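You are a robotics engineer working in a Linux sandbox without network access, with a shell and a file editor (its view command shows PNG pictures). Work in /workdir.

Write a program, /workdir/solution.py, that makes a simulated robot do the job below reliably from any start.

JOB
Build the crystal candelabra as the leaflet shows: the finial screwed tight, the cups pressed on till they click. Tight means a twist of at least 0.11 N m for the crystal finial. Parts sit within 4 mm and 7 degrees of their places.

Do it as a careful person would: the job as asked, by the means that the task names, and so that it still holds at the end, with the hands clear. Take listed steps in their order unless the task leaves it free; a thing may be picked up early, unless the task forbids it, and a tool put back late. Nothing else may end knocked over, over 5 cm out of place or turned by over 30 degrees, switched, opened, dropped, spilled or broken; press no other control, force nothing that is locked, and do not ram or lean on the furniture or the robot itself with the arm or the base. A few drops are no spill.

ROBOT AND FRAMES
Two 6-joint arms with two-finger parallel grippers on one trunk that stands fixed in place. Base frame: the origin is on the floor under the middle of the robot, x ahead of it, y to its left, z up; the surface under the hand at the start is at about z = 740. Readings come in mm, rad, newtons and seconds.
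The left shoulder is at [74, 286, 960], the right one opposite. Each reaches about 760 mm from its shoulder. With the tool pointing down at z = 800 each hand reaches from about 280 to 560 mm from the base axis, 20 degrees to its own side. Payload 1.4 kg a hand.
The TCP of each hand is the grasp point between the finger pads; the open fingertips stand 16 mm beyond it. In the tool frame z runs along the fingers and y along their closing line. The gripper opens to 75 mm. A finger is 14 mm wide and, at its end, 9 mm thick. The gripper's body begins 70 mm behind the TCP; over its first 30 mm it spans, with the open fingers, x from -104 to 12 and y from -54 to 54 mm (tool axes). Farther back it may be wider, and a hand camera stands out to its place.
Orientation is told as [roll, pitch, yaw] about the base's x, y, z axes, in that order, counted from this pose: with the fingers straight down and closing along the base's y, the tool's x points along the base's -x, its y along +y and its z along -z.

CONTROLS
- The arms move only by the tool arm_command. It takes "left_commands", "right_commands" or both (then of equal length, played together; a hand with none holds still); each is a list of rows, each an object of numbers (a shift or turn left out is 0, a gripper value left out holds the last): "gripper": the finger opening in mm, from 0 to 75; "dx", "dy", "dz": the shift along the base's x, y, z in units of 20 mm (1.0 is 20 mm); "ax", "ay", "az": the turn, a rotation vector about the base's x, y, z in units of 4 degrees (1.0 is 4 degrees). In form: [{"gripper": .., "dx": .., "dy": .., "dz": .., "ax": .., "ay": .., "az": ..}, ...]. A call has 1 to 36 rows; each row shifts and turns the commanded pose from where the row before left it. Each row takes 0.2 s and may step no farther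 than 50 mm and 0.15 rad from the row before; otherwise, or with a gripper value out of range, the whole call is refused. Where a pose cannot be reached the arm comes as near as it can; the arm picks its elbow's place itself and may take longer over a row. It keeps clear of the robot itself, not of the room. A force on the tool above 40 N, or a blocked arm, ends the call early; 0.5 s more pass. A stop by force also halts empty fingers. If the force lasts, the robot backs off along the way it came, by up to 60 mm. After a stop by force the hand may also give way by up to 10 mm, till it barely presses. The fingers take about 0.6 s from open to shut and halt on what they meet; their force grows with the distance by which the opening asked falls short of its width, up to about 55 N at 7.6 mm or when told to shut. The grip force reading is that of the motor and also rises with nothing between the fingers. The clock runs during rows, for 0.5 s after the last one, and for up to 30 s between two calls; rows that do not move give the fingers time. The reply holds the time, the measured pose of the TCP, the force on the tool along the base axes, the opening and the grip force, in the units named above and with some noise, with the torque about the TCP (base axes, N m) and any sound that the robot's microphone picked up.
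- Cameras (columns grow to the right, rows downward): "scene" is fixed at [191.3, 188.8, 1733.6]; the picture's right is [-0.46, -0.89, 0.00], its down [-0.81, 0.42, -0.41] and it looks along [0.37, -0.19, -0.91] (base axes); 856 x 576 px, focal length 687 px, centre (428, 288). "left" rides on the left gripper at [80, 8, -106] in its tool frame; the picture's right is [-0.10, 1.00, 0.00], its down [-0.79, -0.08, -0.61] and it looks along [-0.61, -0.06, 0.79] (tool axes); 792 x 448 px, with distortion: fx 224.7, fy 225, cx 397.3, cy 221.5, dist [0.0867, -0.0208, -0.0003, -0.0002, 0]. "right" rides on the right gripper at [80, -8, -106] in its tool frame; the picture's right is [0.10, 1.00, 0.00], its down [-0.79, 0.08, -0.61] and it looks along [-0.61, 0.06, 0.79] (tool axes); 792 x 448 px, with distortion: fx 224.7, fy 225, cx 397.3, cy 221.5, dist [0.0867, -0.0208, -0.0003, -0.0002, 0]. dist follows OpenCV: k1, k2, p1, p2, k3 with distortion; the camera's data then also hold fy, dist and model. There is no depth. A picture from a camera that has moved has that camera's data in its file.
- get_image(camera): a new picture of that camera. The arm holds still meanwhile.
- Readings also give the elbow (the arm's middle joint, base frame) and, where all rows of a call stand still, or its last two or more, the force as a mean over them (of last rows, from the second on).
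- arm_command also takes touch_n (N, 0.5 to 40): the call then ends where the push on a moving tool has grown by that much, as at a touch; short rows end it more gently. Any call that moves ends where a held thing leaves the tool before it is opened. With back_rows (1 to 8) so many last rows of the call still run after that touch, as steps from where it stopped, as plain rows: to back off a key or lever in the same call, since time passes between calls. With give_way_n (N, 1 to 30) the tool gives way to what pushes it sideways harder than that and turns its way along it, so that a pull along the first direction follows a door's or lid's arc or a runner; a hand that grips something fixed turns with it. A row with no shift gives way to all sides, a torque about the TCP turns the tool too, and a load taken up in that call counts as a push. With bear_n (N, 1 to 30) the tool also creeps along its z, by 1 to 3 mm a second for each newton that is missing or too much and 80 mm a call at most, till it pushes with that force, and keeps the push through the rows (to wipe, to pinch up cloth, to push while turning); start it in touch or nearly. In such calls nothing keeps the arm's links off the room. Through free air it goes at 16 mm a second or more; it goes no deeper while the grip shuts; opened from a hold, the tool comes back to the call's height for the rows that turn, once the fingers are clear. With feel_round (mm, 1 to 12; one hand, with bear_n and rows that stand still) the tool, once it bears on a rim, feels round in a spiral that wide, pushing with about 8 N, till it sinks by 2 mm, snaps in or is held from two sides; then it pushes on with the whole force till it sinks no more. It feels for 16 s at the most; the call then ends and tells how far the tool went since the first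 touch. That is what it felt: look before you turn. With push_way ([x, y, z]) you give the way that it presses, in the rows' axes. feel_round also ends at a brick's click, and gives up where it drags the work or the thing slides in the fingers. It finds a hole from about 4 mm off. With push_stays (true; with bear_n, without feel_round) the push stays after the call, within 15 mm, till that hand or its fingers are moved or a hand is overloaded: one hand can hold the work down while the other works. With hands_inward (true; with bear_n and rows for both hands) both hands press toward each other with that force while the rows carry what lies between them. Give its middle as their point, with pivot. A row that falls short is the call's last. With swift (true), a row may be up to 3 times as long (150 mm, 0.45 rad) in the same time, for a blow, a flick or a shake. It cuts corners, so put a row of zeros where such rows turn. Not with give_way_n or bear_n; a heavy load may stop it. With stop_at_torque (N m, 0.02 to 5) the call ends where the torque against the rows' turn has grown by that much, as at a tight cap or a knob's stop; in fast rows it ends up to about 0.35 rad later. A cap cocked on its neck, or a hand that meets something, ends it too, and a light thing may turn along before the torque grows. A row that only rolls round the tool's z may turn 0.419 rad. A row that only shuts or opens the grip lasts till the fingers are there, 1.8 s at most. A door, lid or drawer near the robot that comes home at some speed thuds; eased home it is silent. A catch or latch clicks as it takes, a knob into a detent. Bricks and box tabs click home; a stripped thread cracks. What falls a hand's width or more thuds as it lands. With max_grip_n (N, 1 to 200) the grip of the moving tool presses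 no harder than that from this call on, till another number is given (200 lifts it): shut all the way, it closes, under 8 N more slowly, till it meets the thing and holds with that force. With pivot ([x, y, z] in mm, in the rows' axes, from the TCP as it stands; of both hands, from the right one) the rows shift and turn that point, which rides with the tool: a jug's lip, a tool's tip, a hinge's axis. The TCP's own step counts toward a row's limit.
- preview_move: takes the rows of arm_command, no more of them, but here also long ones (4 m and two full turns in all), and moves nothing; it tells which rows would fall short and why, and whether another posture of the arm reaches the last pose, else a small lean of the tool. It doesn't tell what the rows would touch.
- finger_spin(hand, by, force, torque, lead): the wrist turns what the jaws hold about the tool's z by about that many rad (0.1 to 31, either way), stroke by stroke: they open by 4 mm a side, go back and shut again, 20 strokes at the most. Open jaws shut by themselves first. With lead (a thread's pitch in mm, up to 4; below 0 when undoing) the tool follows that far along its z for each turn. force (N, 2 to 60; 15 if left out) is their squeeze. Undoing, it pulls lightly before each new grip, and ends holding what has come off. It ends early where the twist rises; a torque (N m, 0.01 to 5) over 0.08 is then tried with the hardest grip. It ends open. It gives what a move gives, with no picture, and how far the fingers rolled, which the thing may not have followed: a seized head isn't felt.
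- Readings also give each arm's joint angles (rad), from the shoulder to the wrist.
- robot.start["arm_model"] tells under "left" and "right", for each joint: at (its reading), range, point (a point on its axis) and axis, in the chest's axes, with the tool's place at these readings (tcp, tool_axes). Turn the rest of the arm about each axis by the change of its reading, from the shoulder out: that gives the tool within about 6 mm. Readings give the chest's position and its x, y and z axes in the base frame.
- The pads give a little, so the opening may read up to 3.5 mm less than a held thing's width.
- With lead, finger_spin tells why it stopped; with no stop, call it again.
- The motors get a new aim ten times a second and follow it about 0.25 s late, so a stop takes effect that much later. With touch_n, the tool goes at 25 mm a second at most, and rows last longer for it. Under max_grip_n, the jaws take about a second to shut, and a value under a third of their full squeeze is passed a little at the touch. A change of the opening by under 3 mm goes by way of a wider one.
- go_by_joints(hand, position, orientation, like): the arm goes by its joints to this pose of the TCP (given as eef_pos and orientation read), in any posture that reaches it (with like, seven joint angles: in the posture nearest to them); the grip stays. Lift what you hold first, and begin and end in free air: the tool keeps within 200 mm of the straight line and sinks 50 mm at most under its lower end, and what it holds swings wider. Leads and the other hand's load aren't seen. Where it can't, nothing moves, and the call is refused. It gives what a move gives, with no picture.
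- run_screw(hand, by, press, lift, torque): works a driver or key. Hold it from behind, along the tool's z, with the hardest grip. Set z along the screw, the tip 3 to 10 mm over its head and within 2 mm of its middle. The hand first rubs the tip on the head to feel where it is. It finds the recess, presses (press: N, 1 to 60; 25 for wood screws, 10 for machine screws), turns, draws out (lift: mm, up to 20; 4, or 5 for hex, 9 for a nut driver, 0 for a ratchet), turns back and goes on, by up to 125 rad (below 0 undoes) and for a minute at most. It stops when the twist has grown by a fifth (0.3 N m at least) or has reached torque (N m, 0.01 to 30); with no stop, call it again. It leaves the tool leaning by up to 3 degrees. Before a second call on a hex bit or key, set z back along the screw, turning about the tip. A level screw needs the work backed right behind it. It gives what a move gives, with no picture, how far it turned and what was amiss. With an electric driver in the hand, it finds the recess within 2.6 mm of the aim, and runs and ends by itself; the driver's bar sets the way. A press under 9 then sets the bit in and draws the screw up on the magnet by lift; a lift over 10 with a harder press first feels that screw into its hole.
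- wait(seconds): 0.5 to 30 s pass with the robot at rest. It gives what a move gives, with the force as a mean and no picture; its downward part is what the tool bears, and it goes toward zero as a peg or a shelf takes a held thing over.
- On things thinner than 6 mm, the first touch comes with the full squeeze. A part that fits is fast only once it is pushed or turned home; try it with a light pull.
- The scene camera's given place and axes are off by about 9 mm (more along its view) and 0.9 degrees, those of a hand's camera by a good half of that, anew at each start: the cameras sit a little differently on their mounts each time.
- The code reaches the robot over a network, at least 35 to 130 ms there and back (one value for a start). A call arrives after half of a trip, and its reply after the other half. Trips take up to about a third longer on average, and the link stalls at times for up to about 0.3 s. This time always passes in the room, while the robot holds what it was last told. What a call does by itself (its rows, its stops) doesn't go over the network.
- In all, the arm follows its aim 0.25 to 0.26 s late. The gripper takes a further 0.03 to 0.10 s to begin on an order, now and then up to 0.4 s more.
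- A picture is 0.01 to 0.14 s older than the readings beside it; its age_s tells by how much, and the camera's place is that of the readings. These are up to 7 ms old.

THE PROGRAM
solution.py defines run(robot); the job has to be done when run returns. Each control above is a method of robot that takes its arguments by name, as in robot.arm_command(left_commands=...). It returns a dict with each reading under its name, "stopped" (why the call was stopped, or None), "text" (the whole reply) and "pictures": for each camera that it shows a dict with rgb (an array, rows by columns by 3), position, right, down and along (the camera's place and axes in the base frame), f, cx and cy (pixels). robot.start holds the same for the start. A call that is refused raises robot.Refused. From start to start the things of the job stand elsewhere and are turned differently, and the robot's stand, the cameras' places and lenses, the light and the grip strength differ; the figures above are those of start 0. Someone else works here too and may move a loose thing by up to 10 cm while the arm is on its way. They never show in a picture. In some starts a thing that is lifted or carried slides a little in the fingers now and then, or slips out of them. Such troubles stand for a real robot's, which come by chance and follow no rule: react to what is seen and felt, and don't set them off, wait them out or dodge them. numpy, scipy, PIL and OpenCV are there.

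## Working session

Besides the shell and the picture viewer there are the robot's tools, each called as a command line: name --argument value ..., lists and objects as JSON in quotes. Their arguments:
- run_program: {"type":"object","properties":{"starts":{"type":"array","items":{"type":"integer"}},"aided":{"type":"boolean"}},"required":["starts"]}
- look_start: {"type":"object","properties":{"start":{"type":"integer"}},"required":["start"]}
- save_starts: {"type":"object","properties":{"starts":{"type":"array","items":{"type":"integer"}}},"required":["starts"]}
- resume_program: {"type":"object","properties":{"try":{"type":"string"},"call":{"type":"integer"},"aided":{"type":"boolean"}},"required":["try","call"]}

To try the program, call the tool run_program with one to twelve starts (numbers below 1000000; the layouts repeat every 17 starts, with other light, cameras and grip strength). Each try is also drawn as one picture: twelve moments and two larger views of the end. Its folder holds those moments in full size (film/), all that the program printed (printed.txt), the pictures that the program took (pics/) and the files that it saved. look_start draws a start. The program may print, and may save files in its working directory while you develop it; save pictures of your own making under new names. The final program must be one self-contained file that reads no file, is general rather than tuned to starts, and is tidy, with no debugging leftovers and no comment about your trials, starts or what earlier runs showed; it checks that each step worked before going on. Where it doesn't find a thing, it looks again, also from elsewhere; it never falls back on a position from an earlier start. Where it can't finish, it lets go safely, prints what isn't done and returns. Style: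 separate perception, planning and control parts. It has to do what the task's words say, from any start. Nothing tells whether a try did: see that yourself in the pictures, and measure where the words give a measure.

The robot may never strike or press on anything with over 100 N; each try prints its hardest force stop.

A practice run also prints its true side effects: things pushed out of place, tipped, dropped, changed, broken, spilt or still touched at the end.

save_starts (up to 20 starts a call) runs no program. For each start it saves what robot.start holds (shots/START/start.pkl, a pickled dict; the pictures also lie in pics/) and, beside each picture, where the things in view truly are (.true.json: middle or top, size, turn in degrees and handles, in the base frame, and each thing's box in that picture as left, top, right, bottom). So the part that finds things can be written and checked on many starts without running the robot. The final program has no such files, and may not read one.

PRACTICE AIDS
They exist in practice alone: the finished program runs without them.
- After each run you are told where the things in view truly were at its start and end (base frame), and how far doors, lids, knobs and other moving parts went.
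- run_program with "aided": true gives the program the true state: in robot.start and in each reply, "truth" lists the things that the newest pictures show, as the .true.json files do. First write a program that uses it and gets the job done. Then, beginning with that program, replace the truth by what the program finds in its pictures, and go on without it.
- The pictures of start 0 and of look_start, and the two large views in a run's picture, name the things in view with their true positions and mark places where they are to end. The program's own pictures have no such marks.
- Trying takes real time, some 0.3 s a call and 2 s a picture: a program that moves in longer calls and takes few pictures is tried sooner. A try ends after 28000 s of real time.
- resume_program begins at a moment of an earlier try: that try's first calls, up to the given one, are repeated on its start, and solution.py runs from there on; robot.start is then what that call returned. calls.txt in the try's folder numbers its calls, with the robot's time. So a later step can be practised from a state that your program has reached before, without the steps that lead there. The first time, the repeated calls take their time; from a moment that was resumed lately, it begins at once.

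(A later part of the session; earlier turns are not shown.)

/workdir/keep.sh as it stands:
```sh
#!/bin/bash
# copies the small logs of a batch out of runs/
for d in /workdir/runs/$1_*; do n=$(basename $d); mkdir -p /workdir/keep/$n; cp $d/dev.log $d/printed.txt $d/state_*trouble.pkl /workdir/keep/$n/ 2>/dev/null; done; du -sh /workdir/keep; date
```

```bash
cd /workdir; ./keep.sh 044; head -c 300 solution.py; for s in 610 612 613 614 615 616 617; do echo "=== $s"; grep -n "## convey " -A6 runs/044_start$s/dev.log | grep -v LOOK | cut -c1-235; done | head -150
```

```text
24M	/workdir/keep
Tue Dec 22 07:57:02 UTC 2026
import sys,os,pickle,time,json,traceback,glob
sys.path.insert(0,'/workdir')
import numpy as np
import app, devhook
def run(robot):
    devhook.main(robot)
=== 610
444:## convey left [  1.4 179.1  -0. ] [-36.3  49.4]
445-335 t652.5 l n17 d[ 33.5 -23.3 107.2 -11.6 -16.1   0. ] at[480.5  -1.4 951.8] lag[ -33.4   24.7 -109.5   11.8   16.5    0.3] F[-0.1, -0.1, -0.7] T[-0.11, -0.01, -0.06] w29.5 g33.7  stopped in row 17 (left hand): the arm was blocked
446-336 t653.3 l n1 d[0. 0. 0. 0. 0. 0.] at[480.5  -1.4 951.8] lag[0. 0. 0. 0. 0. 0.] F[0.4, 0.6, -0.2] T[-0.05, 0.06, -0.04] w29.5 g33.6   ['stops so far: 1']
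447-337 t654.3 l n1 d[0. 0. 0. 0. 0. 0.] at[481.5  -1.9 952.5] lag[ 1.  -0.5  0.7 -0.2 -0.2 -0.1] F[0.4, -0.7, 0.2] T[0.02, 0.03, -0.03] w49.4 g0.1   ['stops so far: 1']
448-338 t656.0 l n5 d[-29.1  22.6  29.    0.1   0.3  -0.1] at[455.1  18.6 983.8] lag[ 3.7 -2.6  3.  -0.7 -1.   0.3] F[1.0, -1.3, 0.1] T[0.0, 0.02, 0.0] w49.4 g0.0   ['stops so far: 1']
449-## A step did not work: the left hand stopped: stopped in row 17 (left hand): the arm was blocked; the commanded pose is now the measured one.
450-339 t657.0 l n0 d[0. 0. 0. 0. 0. 0.] at[455.1  18.6 983.7] lag[ 3.7 -2.6  2.9 -0.7 -1.   0.3] F[0.7, -0.7, 0.3] T[-0.01, -0.02, 0.02] w49.4 g0.0 {'seconds': 0.5}  ['stops so far: 1']
=== 612
523:## convey left [ -1.  139.2  -0. ] [-46.9  34.6]
524-390 t759.8 l n14 d[ 27.9 -22.9  87.7  -9.9 -13.2  -0.5] at[493.1 -10.5 952.2] lag[-29.6  21.1 -87.6   9.4  13.1   0.7] F[-0.4, -0.1, -2.5] T[0.0, -0.01, 0.05] w29.0 g32.9  stopped in row 14 (left hand): the arm was blocked; the com
525-391 t760.6 l n1 d[0. 0. 0. 0. 0. 0.] at[493.1 -10.6 952.3] lag[ 0.  -0.1  0.1 -0.1 -0.  -0.1] F[-0.5, 0.1, -1.2] T[0.05, -0.01, 0.01] w29.0 g33.0   ['stops so far: 1']
526-392 t761.6 l n1 d[0. 0. 0. 0. 0. 0.] at[493.8 -11.1 954.4] lag[ 0.7 -0.6  2.2 -0.3 -0.2  0. ] F[-0.4, -0.2, 0.0] T[-0.03, -0.02, -0.01] w50.2 g0.2   ['stops so far: 1']
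527-393 t763.5 l n6 d[-18.9  22.1  39.    0.    0.2  -0.1] at[476.8   7.6 992. ] lag[ 2.6 -4.   0.8 -0.3 -0.7  0.1] F[2.1, -0.8, 0.1] T[-0.03, -0.02, 0.01] w50.2 g0.0   ['stops so far: 1']
528-## A step did not work: the left hand stopped: stopped in row 14 (left hand): the arm was blocked; the commanded pose is now the measured one.
529-394 t764.5 l n0 d[0. 0. 0. 0. 0. 0.] at[476.9   7.6 991.9] lag[ 2.7 -4.   0.7 -0.3 -0.7  0.1] F[1.9, -1.0, 0.6] T[0.0, -0.05, 0.05] w50.2 g0.1 {'seconds': 0.5}  ['stops so far: 1']
--
540:## convey left [ -1.7 137.9  -0. ] [ 0.6 50.3]
541-402 t809.4 l n16 d[ 30.8 -15.4 101.7 -10.7 -15.3   3.3] at[490.  -11.9 959.1] lag[-29.6  15.1 -97.7  10.9  14.7  -3.1] F[-0.4, 0.1, -1.0] T[0.01, -0.05, 0.02] w28.6 g32.4  stopped in row 16 (left hand): the arm was blocked; the com
542-403 t810.1 l n1 d[0. 0. 0. 0. 0. 0.] at[490.1 -11.9 959.2] lag[ 0.1  0.   0.1  0.  -0.1 -0. ] F[-0.3, 0.1, -0.8] T[-0.05, -0.01, 0.03] w28.6 g32.9   ['stops so far: 2']
543-404 t811.1 l n1 d[0. 0. 0. 0. 0. 0.] at[491.6 -12.3 960.4] lag[ 1.6 -0.4  1.3 -0.3 -0.4 -0. ] F[0.6, -1.0, 0.5] T[-0.02, 0.0, 0.02] w49.4 g0.1   ['stops so far: 2']
544-405 t812.8 l n5 d[-36.9   0.8  29.5  -0.1   0.    0. ] at[456.  -12.9 991.5] lag[ 2.9 -1.8  2.9 -0.3 -0.8 -0.2] F[2.2, -1.6, 0.7] T[-0.02, 0.01, -0.05] w49.4 g0.0   ['stops so far: 2']
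545-## A step did not work: the left hand stopped: stopped in row 16 (left hand): the arm was blocked; the commanded pose is now the measured one.
546-406 t813.9 l n0 d[0. 0. 0. 0. 0. 0.] at[456.1 -12.8 991.2] lag[ 3.  -1.7  2.6 -0.2 -0.8 -0. ] F[0.3, -0.8, -0.1] T[-0.03, 0.01, -0.01] w49.4 g0.2 {'seconds': 0.5}  ['stops so far: 2']
--
559:## convey left [  2.3 138.9  -0. ] [-83.   50.4]
560-416 t861.2 l n15 d[ 18.1 -22.2  92.  -11.2 -11.8  -3.4] at[499.2  -7.6 959. ] lag[-13.6  22.4 -79.9   9.4  11.7   4.1] F[5.5, -2.3, -12.3] T[0.06, -0.01, 0.04] w27.9 g31.5   ['stops so far: 2']
561-417 t867.4 l n28 d[ -4.  147.9 -24.8   3.3   2.7   1. ] at[499.  132.  954.6] lag[ -9.8  14.1 -59.6   6.3   8.8   2.5] F[0.4, -1.2, -13.8] T[0.03, -0.09, 0.02] w27.9 g31.8   ['stops so far: 2']
562-418 t868.4 l n2 d[ 5.1  2.9 -3.9  0.4  0.2  0.2] at[501.7 137.3 953.1] lag[-12.3  16.5 -57.1   6.9   9.    2.5] F[-3.2, -0.2, -14.0] T[0.02, -0.13, 0.0] w27.9 g31.5   ['stops so far: 2']
563-419 t871.2 l n11 d[-12.6  15.6 -64.5   7.7   9.7   2.6] at[500.  136.7 949.2] lag[-1.4  0.3  3.4 -0.2 -0.4 -0.5] F[-1.2, 0.2, 0.6] T[0.04, -0.19, -0.01] w27.9 g32.2   ['stops so far: 2']
564-## conveyed
565-420 t872.0 l n1 d[-1.4  0.3  3.4 -0.2 -0.4 -0.5] at[500.  136.9 949.7] lag[ 0.   0.2  0.5 -0.1 -0.1 -0. ] F[1.2, 0.0, 0.2] T[0.14, -0.02, 0.03] w27.9 g31.6   ['stops so far: 2']
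--
619:## convey left [  -1.9 -140.9    0. ] [-20.8  49.8]
620-461 t973.1 l n17 d[ 40.8 -15.9 110.8  -7.7 -19.8   0.2] at[494.8 133.2 955.6] lag[ -40.    14.4 -103.1    7.1   18.7    0.2] F[0.5, -1.6, -1.0] T[-0.18, -0.07, -0.02] w29.0 g33.1  stopped in row 17 (left hand): the arm was blocked;
621-462 t973.9 l n1 d[0. 0. 0. 0. 0. 0.] at[494.9 133.2 955.7] lag[ 0.1  0.   0.1 -0.  -0.1  0. ] F[-0.5, 0.4, -0.3] T[-0.13, 0.0, -0.03] w29.0 g32.9   ['stops so far: 3']
622-463 t974.9 l n1 d[0. 0. 0. 0. 0. 0.] at[496.2 132.9 957. ] lag[ 1.4 -0.3  1.4 -0.  -0.5  0.1] F[0.2, 0.0, 0.1] T[-0.04, 0.01, 0.01] w49.2 g0.1   ['stops so far: 3']
623-464 t976.6 l n5 d[-34.   14.   28.8   0.2  -0.    0. ] at[465.8 144.  988.8] lag[ 5.  -3.2  4.4 -0.3 -1.3  0. ] F[2.9, -0.1, 0.3] T[-0.04, -0.02, -0.06] w49.2 g0.0   ['stops so far: 3']
624-## While clearing away: the left hand stopped: stopped in row 17 (left hand): the arm was blocked; the commanded pose is now the measured one.
625-465 t978.9 l n8 d[-115.   187.3   31.6   10.3   23.     0.9] at[ 348.7  332.8 1020.6] lag[ 2.9 -1.7  4.6 -0.1 -0.8 -0.2] F[0.4, 0.0, 0.9] T[0.03, 0.01, 0.04] w49.2 g0.0   ['stops so far: 3']
=== 613
533:## convey left [  0.9 132.4   0. ] [-46.   39.7]
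534-394 t743.1 l n14 d[ 29.6 -23.3  86.3  -9.  -13.   -0.7] at[501.    0.8 937.6] lag[-29.4  20.1 -81.1   8.5  12.7   0.4] F[-2.7, 1.2, -14.2] T[-0.05, -0.07, 0.03] w29.2 g34.1   
535-395 t748.9 l n26 d[  1.6 139.  -10.8   2.2  -0.3  -0.6] at[498.2 126.5 938.6] lag[-33.8   6.8 -69.3   4.5  13.7   0.4] F[0.7, -1.3, -11.4] T[0.0, 0.06, 0.02] w29.2 g34.1   
536-396 t750.5 l n5 d[-2.1 11.3 -4.1  0.7  1.1  0.4] at[498.7 136.8 938.3] lag[-31.1   5.9 -65.5   3.8  12.7   0.3] F[0.0, -1.3, -10.9] T[-0.02, 0.04, -0.02] w29.2 g33.8   
537-397 t753.5 l n12 d[-31.9   5.1 -69.6   5.2  12.8   1.2] at[494.4 133.1 935.6] lag[-3.5 -2.9  1.4  0.1  0.2 -1.3] F[-5.9, 1.0, 0.1] T[0.03, -0.38, -0.08] w29.2 g34.0   
538-## conveyed
539-398 t754.3 l n1 d[-3.5 -2.9  1.4  0.1  0.2 -1.3] at[494.3 133.2 935.8] lag[-0.1  0.1  0.2 -0.  -0.  -0.2] F[-2.1, 0.8, 0.4] T[-0.01, -0.24, 0.0] w29.2 g34.0   
--
592:## convey right [   1.3 -133.4   -0. ] [56.9 50. ]
593-434 t850.0 r n18 d[ 24.9  26.5 121.8  14.5 -15.1   1.3] at[493.2 131.5 954.8] lag[ -23.2  -24.7 -126.   -14.4   15.2   -1.3] F[-1.6, -0.4, -3.1] T[0.14, -0.12, -0.05] w27.4 g34.7  stopped in row 18 (right hand): the arm was blocked
594-435 t850.7 r n1 d[0. 0. 0. 0. 0. 0.] at[493.2 131.6 954.9] lag[ 0.   0.1  0.1  0.  -0.1  0.1] F[-0.3, -0.2, -0.3] T[0.02, -0.06, 0.01] w27.4 g34.8   ['stops so far: 1']
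595-436 t851.7 r n1 d[0. 0. 0. 0. 0. 0.] at[494.1 132.6 958.3] lag[ 0.9  1.1  3.5  0.4 -0.4 -0. ] F[1.3, 0.8, 0.7] T[0.01, -0.04, -0.05] w49.4 g0.1   ['stops so far: 1']
596-437 t853.6 r n6 d[-19.2 -31.1  32.1   0.1  -0.1   0. ] at[475.3 104.1 987.5] lag[ 1.3  3.7  0.6  0.4 -0.6 -0.2] F[2.5, 2.2, 0.2] T[-0.03, 0.01, -0.02] w49.4 g0.1   ['stops so far: 1']
597-## A step did not work: the right hand stopped: stopped in row 18 (right hand): the arm was blocked; the commanded pose is now the measured one.
598-438 t854.6 l n0 d[0. 0. 0. 0. 0. 0.] at[332.8 315.4 998.7] lag[ 4.  -1.2 -2.1  0.3 -0.1 -0. ] F[-0.7, 0.5, -0.4] T[-0.04, -0.01, -0.02] w27.9 g38.1 {'seconds': 0.5}  ['stops so far: 1']
--
613:## convey right [  -0.1 -131.5   -0. ] [20.6 50.2]
614-449 t875.0 r n19 d[ 28.5  20.9 124.9  14.5 -14.9  -2.4] at[492.1 132.2 952.2] lag[ -25.2  -20.  -118.9  -14.1   13.7    2.3] F[-1.4, -2.7, -0.6] T[0.04, -0.06, -0.01] w28.8 g34.2  stopped in row 19 (right hand): the arm was blocked
615-450 t875.8 r n1 d[0. 0. 0. 0. 0. 0.] at[492.1 132.3 952.3] lag[ 0.   0.1  0.1 -0.  -0.  -0. ] F[-1.6, -0.6, -0.4] T[0.05, -0.04, -0.05] w28.8 g34.4   ['stops so far: 2']
616-451 t876.8 r n1 d[0. 0. 0. 0. 0. 0.] at[493.2 132.8 954.7] lag[ 1.1  0.6  2.5  0.1 -0.3 -0. ] F[-0.8, -0.5, -0.9] T[0.0, 0.03, 0.0] w49.5 g0.0   ['stops so far: 2']
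617-452 t878.6 r n6 d[-35.1 -13.1  30.8  -0.2   0.1  -0. ] at[460.5 120.8 984.3] lag[ 3.5  1.7  1.3  0.3 -0.7 -0.2] F[-0.6, -2.8, -0.8] T[0.06, -0.03, 0.06] w49.5 g0.1   ['stops so far: 2']
618-## A step did not work: the right hand stopped: stopped in row 19 (right hand): the arm was blocked; the commanded pose is now the measured one.
619-453 t879.7 l n0 d[0. 0. 0. 0. 0. 0.] at[332.7 315.4 998.5] lag[ 3.9 -1.2 -2.3  0.3 -0.1 -0. ] F[0.0, -1.4, 0.2] T[0.01, -0.04, 0.01] w27.9 g37.7 {'seconds': 0.5}  ['stops so far: 2']
--
648:## convey right [   4.8 -135.7   -0. ] [80.4 49.6]
649-472 t931.9 r n17 d[ 15.4  24.3 115.8  14.2 -13.    3. ] at[495.7 133.8 956.3] lag[ -13.   -21.7 -104.4  -12.6   12.5   -3. ] F[-7.0, -4.9, -14.3] T[0.02, -0.05, 0.02] w29.8 g35.6   ['stops so far: 2']
650-473 t937.6 r n26 d[   7.2 -139.   -24.    -3.2   -0.2    0.1] at[502.8  -0.1 954.6] lag[-13.1 -16.6 -82.1  -8.6  12.1  -3.6] F[0.7, 1.4, -12.7] T[-0.06, -0.03, -0.03] w29.8 g36.4   ['stops so far: 2']
651-474 t938.6 r n2 d[-2.9 -8.4 -3.7 -0.8  0.9 -0.5] at[501.6  -8.7 954.9] lag[-11.4 -16.9 -78.1  -8.1  11.1  -2.9] F[7.1, 3.7, -11.1] T[-0.01, -0.04, 0.0] w29.8 g36.2   ['stops so far: 2']
652-475 t942.0 r n14 d[-12.5 -15.8 -86.3  -9.9  12.3  -3.2] at[499.5  -8.1 949.5] lag[-1.  -0.4  2.8  0.1  0.1  0.6] F[-4.7, -1.3, -1.1] T[0.05, -0.38, 0.02] w29.8 g35.9   ['stops so far: 2']
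653-## conveyed
654-476 t942.7 r n1 d[-1.  -0.4  2.8  0.1  0.1  0.6] at[499.3  -8.5 949.6] lag[-0.2 -0.4  0.1  0.1 -0.   0.6] F[-3.8, -0.2, -1.1] T[0.0, -0.39, -0.05] w29.8 g36.4   ['stops so far: 2']
=== 614
313:## convey left [ -1.9 200.2  -0. ] [-47.3  39.6]
314-244 t485.4 l n15 d[ 30.8 -21.5  89.3  -9.3 -13.6  -0. ] at[495.7 -12.6 942.3] lag[-29.3  21.8 -84.2   9.1  12.8   0.5] F[1.6, -1.6, -11.3] T[-0.02, 0.07, 0.02] w28.9 g32.8   
315-245 t493.2 l n36 d[ -1.5 203.3 -21.3   4.7   0.6  -0.9] at[491.3 180.3 938.3] lag[-32.1   5.6 -66.4   4.2  13.6   1.5] F[2.5, 0.0, -12.3] T[0.03, 0.05, 0.02] w28.9 g33.1   
316-246 t494.2 l n2 d[-0.   5.8 -0.6  0.1  0.  -0. ] at[490.8 186.1 938.6] lag[-32.6  11.4 -66.1   4.1  13.7   1.4] F[1.1, 0.1, -12.9] T[0.01, 0.02, -0.02] w28.9 g33.2   
317-247 t495.0 l n1 d[-3.5 -2.  -1.9  0.2  0.6  0. ] at[490.1 185.6 938.4] lag[-29.8  12.8 -64.4   3.9  12.9   1.3] F[0.3, -0.3, -12.4] T[0.04, 0.0, 0.0] w28.9 g32.4   
318-248 t498.0 l n12 d[-29.6  13.4 -65.3   4.4  13.3   1.4] at[488.3 185.4 936.5] lag[-1.9 -0.8 -0.9  0.2  0.5 -0.3] F[-0.5, -0.1, 0.9] T[0.04, -0.09, -0.02] w28.9 g32.8   
319-## conveyed
--
349:## convey right [   1.2 -198.    -0. ] [49.2 49.4]
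350-268 t553.7 r n19 d[ 22.3  26.  127.   14.9 -14.4   1. ] at[487.8 175.2 940.8] lag[ -23.8  -25.9 -127.   -15.3   13.7    0.3] F[-3.1, -2.3, -2.8] T[-0.03, -0.07, -0.01] w29.4 g32.8  stopped in row 19 (right hand): the arm was blocke
351-269 t554.5 r n1 d[0. 0. 0. 0. 0. 0.] at[487.8 175.3 940.7] lag[ 0.   0.1 -0.1  0.   0.   0. ] F[0.9, 1.8, -0.4] T[-0.07, 0.0, -0.04] w29.4 g32.8   ['stops so far: 1']
352-270 t555.5 r n1 d[0. 0. 0. 0. 0. 0.] at[488.  175.3 940.8] lag[ 0.2  0.1  0.   0.   0.1 -0. ] F[-0.2, -1.4, -0.3] T[-0.04, -0.01, -0.01] w49.3 g0.0   ['stops so far: 1']
353-271 t557.2 r n5 d[-21.  -26.   32.7   0.6  -0.3  -0. ] at[468.7 152.5 976.3] lag[ 1.9  3.3  2.8  0.5 -0.6 -0.1] F[3.1, 2.6, 1.3] T[-0.07, 0.0, 0.0] w49.3 g0.1   ['stops so far: 1']
354-## A step did not work: the right hand stopped: stopped in row 19 (right hand): the arm was blocked; the commanded pose is now the measured one.
355-272 t558.2 l n0 d[0. 0. 0. 0. 0. 0.] at[ 332.1  316.4 1001.4] lag[ 1.7 -1.9  0.7 -0.2  0.   0. ] F[0.5, -1.4, 0.8] T[0.01, 0.04, 0.0] w16.4 g33.1 {'seconds': 0.5}  ['stops so far: 1']
--
365:## convey right [   3.4 -196.6   -0. ] [24.3 49.9]
366-279 t573.4 r n19 d[ 24.2  22.3 126.4  15.2 -14.1  -1.5] at[487.9 175.7 942.3] lag[ -24.9  -18.1 -118.6  -14.4   13.2    2. ] F[-1.2, -2.1, -0.6] T[0.35, -0.12, 0.03] w28.1 g32.7  stopped in row 19 (right hand): the arm was blocked;
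367-280 t574.2 r n1 d[0. 0. 0. 0. 0. 0.] at[487.9 175.7 942.3] lag[0. 0. 0. 0. 0. 0.] F[0.7, -0.3, 1.0] T[0.31, -0.06, 0.03] w28.1 g32.1   ['stops so far: 2']
368-281 t575.1 r n1 d[0. 0. 0. 0. 0. 0.] at[488.5 176.8 943.2] lag[ 0.6  1.1  0.9  0.2 -0.2  0. ] F[-0.7, -0.3, -0.1] T[0.06, 0.02, -0.01] w49.0 g0.2   ['stops so far: 2']
369-282 t576.9 r n5 d[-31.7 -11.4  33.3   0.7  -0.6   0. ] at[460.  165.6 976.5] lag[ 3.8  1.3  0.9  0.4 -0.2  0.2] F[2.0, 2.9, 0.8] T[0.02, -0.02, 0.01] w49.0 g0.0   ['stops so far: 2']
370-## A step did not work: the right hand stopped: stopped in row 19 (right hand): the arm was blocked; the commanded pose is now the measured one.
371-283 t577.9 l n0 d[0. 0. 0. 0. 0. 0.] at[ 331.9  316.2 1001.2] lag[ 1.5 -2.1  0.5 -0.2  0.   0. ] F[-0.9, -0.2, 0.2] T[0.0, 0.03, 0.02] w16.4 g32.3 {'seconds': 0.5}  ['stops so far: 2']
--
380:## convey right [   9.9 -201.4   -0. ] [60.3 49.5]
381-289 t592.7 r n19 d[ 21.8  27.5 127.9  16.1 -13.6   1.4] at[487.4 176.8 948. ] lag[ -16.4  -24.6 -118.2  -14.4   13.5   -1.5] F[-7.9, -8.0, -15.4] T[0.05, -0.01, 0.02] w29.2 g32.8   ['stops so far: 2']
382-290 t600.5 r n36 d[  15.4 -203.8  -29.    -4.4   -2.     0.3] at[490.7 -22.  948.4] lag[-28.6 -17.9 -88.6  -8.2  15.2  -2. ] F[3.2, 2.1, -9.4] T[-0.21, 0.16, -0.05] w29.2 g32.9   ['stops so far: 2']
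383-291 t601.3 r n1 d[ 0.1 -1.8 -0.3 -0.  -0.   0. ] at[490.6 -23.5 948.4] lag[-28.7 -19.4 -88.6  -8.2  15.3  -1.9] F[1.5, 1.2, -12.1] T[-0.06, 0.1, -0.03] w29.2 g32.3   ['stops so far: 2']
384-292 t602.3 r n2 d[ 4.9 -2.9 -6.2 -0.8  1.1 -0.4] at[492.8 -26.8 947.9] lag[-31.3 -19.8 -82.9  -7.9  14.7  -1.9] F[-2.3, -0.7, -14.1] T[0.01, -0.04, 0.03] w29.2 g32.9   ['stops so far: 2']
385-293 t605.7 r n14 d[-31.6 -18.7 -88.5  -9.   13.7  -2.3] at[488.9 -25.9 943.1] lag[-3.6 -0.3  0.7  0.2  0.7  0.7] F[-6.1, -2.4, 0.4] T[-0.08, -0.38, 0.04] w29.2 g32.6   ['stops so far: 2']
386-## conveyed
--
568:## convey left [ -1.7 118.2   0. ] [ 0.1 49.7]
569-418 t792.7 l n14 d[ 30.2 -14.1  86.1  -8.9 -13.7   2.9] at[493.8 -15.7 946.2] lag[-28.7  11.2 -86.4   8.5  13.6  -3. ] F[0.2, -0.7, -11.1] T[-0.02, 0.06, 0.02] w29.3 g32.6   ['stops so far: 2']
570-419 t797.7 l n22 d[  4.5 117.6  -3.5   1.2  -1.4  -0.5] at[490.9  96.6 942.5] lag[-36.1   5.9 -86.7   6.7  15.6  -2.7] F[1.7, -2.7, -10.2] T[0.01, 0.02, -0.02] w29.3 g32.5   ['stops so far: 2']
571-420 t798.7 l n2 d[-0.5  6.1 -1.2  0.3  0.2  0. ] at[489.8 103.8 942. ] lag[-36.7   7.  -85.9   6.9  15.5  -2.7] F[1.5, -2.7, -10.1] T[-0.03, 0.02, 0.02] w29.3 g32.5   ['stops so far: 2']
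572-421 t802.3 l n15 d[-37.2   6.6 -88.9   7.4  16.3  -2.2] at[487.5 102.2 939.8] lag[-1.8 -1.1  0.7 -0.2  0.2 -0.6] F[-1.3, 0.2, 0.6] T[-0.18, -0.15, -0.11] w29.3 g32.0   ['stops so far: 2']
573-## conveyed
574-422 t803.0 l n1 d[-1.8 -1.1  0.7 -0.2  0.2 -0.6] at[487.2 101.8 939.8] lag[-0.3 -0.4  0.  -0.   0.  -0.1] F[-0.2, -0.9, 0.3] T[-0.02, -0.13, -0.08] w29.3 g32.4   ['stops so far: 2']
--
616:## convey right [   7. -116.    0.] [55.1 44.6]
617-453 t871.9 r n17 d[ 25.7  27.5 111.8  13.3 -13.6   1.1] at[484.   94.4 946. ] lag[-25.4 -26.4 -98.6 -11.8  12.9  -1.1] F[-1.9, -2.1, -12.7] T[0.05, -0.02, 0.02] w29.6 g32.8   ['stops so far: 2']
618-454 t877.1 r n23 d[  12.3 -119.8  -11.4   -2.1   -1.7    0.3] at[492.  -19.2 946.1] lag[-29.7 -20.2 -87.1  -8.8  14.8  -1.9] F[2.0, 1.3, -11.2] T[-0.04, 0.04, 0.01] w29.6 g33.0   ['stops so far: 2']
619-455 t878.0 r n2 d[ 0.8 -6.2 -5.6 -0.7  0.7 -0.5] at[490.8 -22.3 945.5] lag[-31.7 -17.1 -82.1  -8.1  13.9  -1.2] F[1.1, 1.8, -10.3] T[-0.01, 0.01, 0.03] w29.6 g32.7   ['stops so far: 2']
620-456 t881.4 r n14 d[-32.3 -16.  -88.6  -9.3  13.9  -1.6] at[486.4 -21.5 941.3] lag[-3.8 -0.3  2.3  0.   0.1  0.6] F[0.0, -0.2, -0.1] T[-0.03, -0.04, 0.07] w29.6 g32.9   ['stops so far: 2']
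621-## conveyed
622-457 t882.2 r n1 d[-3.8 -0.3  2.3  0.   0.1  0.6] at[485.6 -21.2 941.8] lag[-0.8  0.3  0.5  0.1 -0.   0.2] F[4.2, 2.0, 0.2] T[-0.07, 0.18, 0.11] w29.6 g33.0   ['stops so far: 2']
=== 615
675:## convey left [  0.1 125.7  -0. ] [-47.1  34.7]
676-496 t918.2 l n14 d[ 25.6 -22.9  84.4  -9.4 -12.6  -0.7] at[482.4   0.5 958.6] lag[-27.9  21.4 -79.1   8.9  12.2   0.6] F[-4.9, 3.3, -15.6] T[-0.06, -0.13, 0.09] w29.0 g35.6   
677-497 t923.9 l n25 d[  4.9 136.4 -11.3   4.3  -1.3   0.1] at[483.5 124.8 958.2] lag[-31.7   9.3 -68.2   5.1  13.1   0.5] F[3.1, -1.6, -13.7] T[-0.1, 0.0, 0.03] w29.0 g35.9   
678-498 t925.4 l n5 d[-2.5 10.1 -6.7  0.9  1.4  0.4] at[483.3 131.2 957. ] lag[-29.4   5.7 -62.6   4.2  11.8   0.5] F[0.0, -1.4, -14.2] T[-0.08, -0.05, 0.03] w29.0 g35.1   
679-499 t928.4 l n12 d[-30.3   4.7 -68.2   5.4  13.4   1. ] at[481.4 126.2 952.6] lag[-1.  -4.   1.1 -0.4 -0.7 -0.8] F[-3.7, 0.3, 0.5] T[-0.01, -0.26, 0.01] w29.0 g35.6   
680-## conveyed
681-500 t929.2 l n1 d[-1.  -4.   1.1 -0.4 -0.7 -0.8] at[481.6 126.9 953.1] lag[ 0.2  0.7  0.5 -0.2 -0.2 -0.1] F[1.4, -0.7, -0.1] T[0.02, 0.24, 0.01] w29.0 g35.4   
--
717:## convey left [   2.  -118.2    0. ] [-46.8  34.7]
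718-526 t976.7 l n12 d[ 29.7 -15.   70.4  -5.6 -13.4  -1.2] at[483.4 122.9 955.9] lag[-31.8  15.  -66.2   5.8  12.4   1.1] F[1.0, 0.7, -10.0] T[-0.01, 0.22, -0.03] w28.9 g35.6   
719-527 t982.1 l n24 d[  -5.6 -128.9   12.7   -4.     0.8    0.2] at[481.1   5.  959.7] lag[-28.5  26.  -75.1   9.7  11.5   1.1] F[-1.5, 2.1, -12.3] T[-0.02, -0.01, -0.01] w28.9 g35.0   
720-528 t982.9 l n1 d[ 3.3 -4.   1.9 -0.6 -0.4 -0.1] at[482.2   1.1 959.6] lag[-30.7  26.1 -77.1  10.   12.    1.3] F[-2.2, 2.0, -14.1] T[-0.03, -0.07, -0.05] w28.8 g35.8   
721-529 t986.5 l n15 d[-30.3  27.6 -88.5  10.   13.3   0.5] at[480.3   6.7 953.6] lag[-2.3  4.1  5.4  0.7  0.1  0.8] F[-3.1, 3.9, 0.6] T[-0.07, -0.17, 0.09] w28.4 g34.5   
722-## conveyed
723-530 t987.2 l n1 d[-2.3  4.1  5.4  0.7  0.1  0.8] at[480.2   7.3 954.2] lag[-0.1  0.6  0.6  0.1 -0.   0.2] F[-0.1, -0.3, -0.8] T[-0.05, -0.09, -0.03] w28.4 g34.1   
=== 616
697:## convey left [ -2.3 134.1   0. ] [-46.3  39.5]
698-508 t970.7 l n14 d[ 27.7 -23.2  83.9  -9.4 -12.6  -0.7] at[494.2   4.3 940.1] lag[-28.6  21.5 -78.5   8.4  12.2   0.7] F[2.0, -2.0, -10.5] T[0.02, 0.06, -0.05] w28.8 g32.9   
699-509 t976.6 l n26 d[  1.3 139.7 -10.3   2.3  -0.7  -0.5] at[490.2 131.7 941. ] lag[-33.9   9.2 -67.2   4.4  13.5   0.7] F[0.3, -1.8, -12.0] T[0.0, 0.06, 0.04] w28.8 g32.5   
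700-510 t977.6 l n2 d[ 2.2  8.6 -5.5  0.7  1.2  0.4] at[491.  140.7 941. ] lag[-35.3   9.6 -61.7   4.2  12.9   0.4] F[-1.3, -0.4, -13.5] T[-0.06, 0.03, 0.0] w28.8 g32.6   
701-511 t980.7 l n12 d[-35.1   8.4 -62.5   5.2  11.5   1.4] at[485.8 138.8 937.4] lag[-5.4 -0.7 -2.9  0.5  1.3 -0.9] F[-1.6, 0.1, 0.5] T[0.22, -0.26, -0.01] w28.7 g32.7   
702-## conveyed
703-512 t981.5 l n1 d[-5.4 -0.7 -2.9  0.5  1.3 -0.9] at[485.3 138.4 937.5] lag[-0.5 -0.4  0.1  0.1 -0.1 -0.2] F[2.0, -1.4, 0.4] T[0.13, -0.1, 0.06] w28.7 g32.4   
--
735:## convey right [   8.1 -136.8    0. ] [58.  49.2]
736-533 t1031.3 r n18 d[ 24.8  29.  116.8  13.5 -14.    1.9] at[491.6 127.1 944.5] lag[ -23.   -26.3 -111.9  -13.4   14.    -1. ] F[-6.4, -3.8, -14.9] T[0.15, -0.07, -0.01] w29.5 g33.1   
737-534 t1037.1 r n26 d[  11.  -141.3  -18.5   -3.1   -1.3    0.5] at[495.   -4.7 943.8] lag[-30.5 -16.8 -94.1  -9.3  15.1  -0.9] F[-3.7, 1.3, -12.5] T[0.04, 0.02, -0.01] w29.5 g32.4   
738-535 t1038.1 r n2 d[ 2.8 -9.7 -6.3 -0.9  1.  -0.5] at[496.1 -10.1 944.9] lag[-32.2 -12.5 -86.7  -7.8  14.4  -0. ] F[3.8, 4.1, -10.3] T[0.04, 0.09, 0.0] w29.5 g33.3   
739-536 t1041.8 r n15 d[-33.6 -11.7 -94.1  -9.3  14.5  -2. ] at[492.6  -7.5 939.8] lag[-2.1  1.8  2.2  0.1 -0.   1.7] F[-1.7, 0.4, -0.9] T[-0.05, -0.04, 0.08] w29.5 g33.2   
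```

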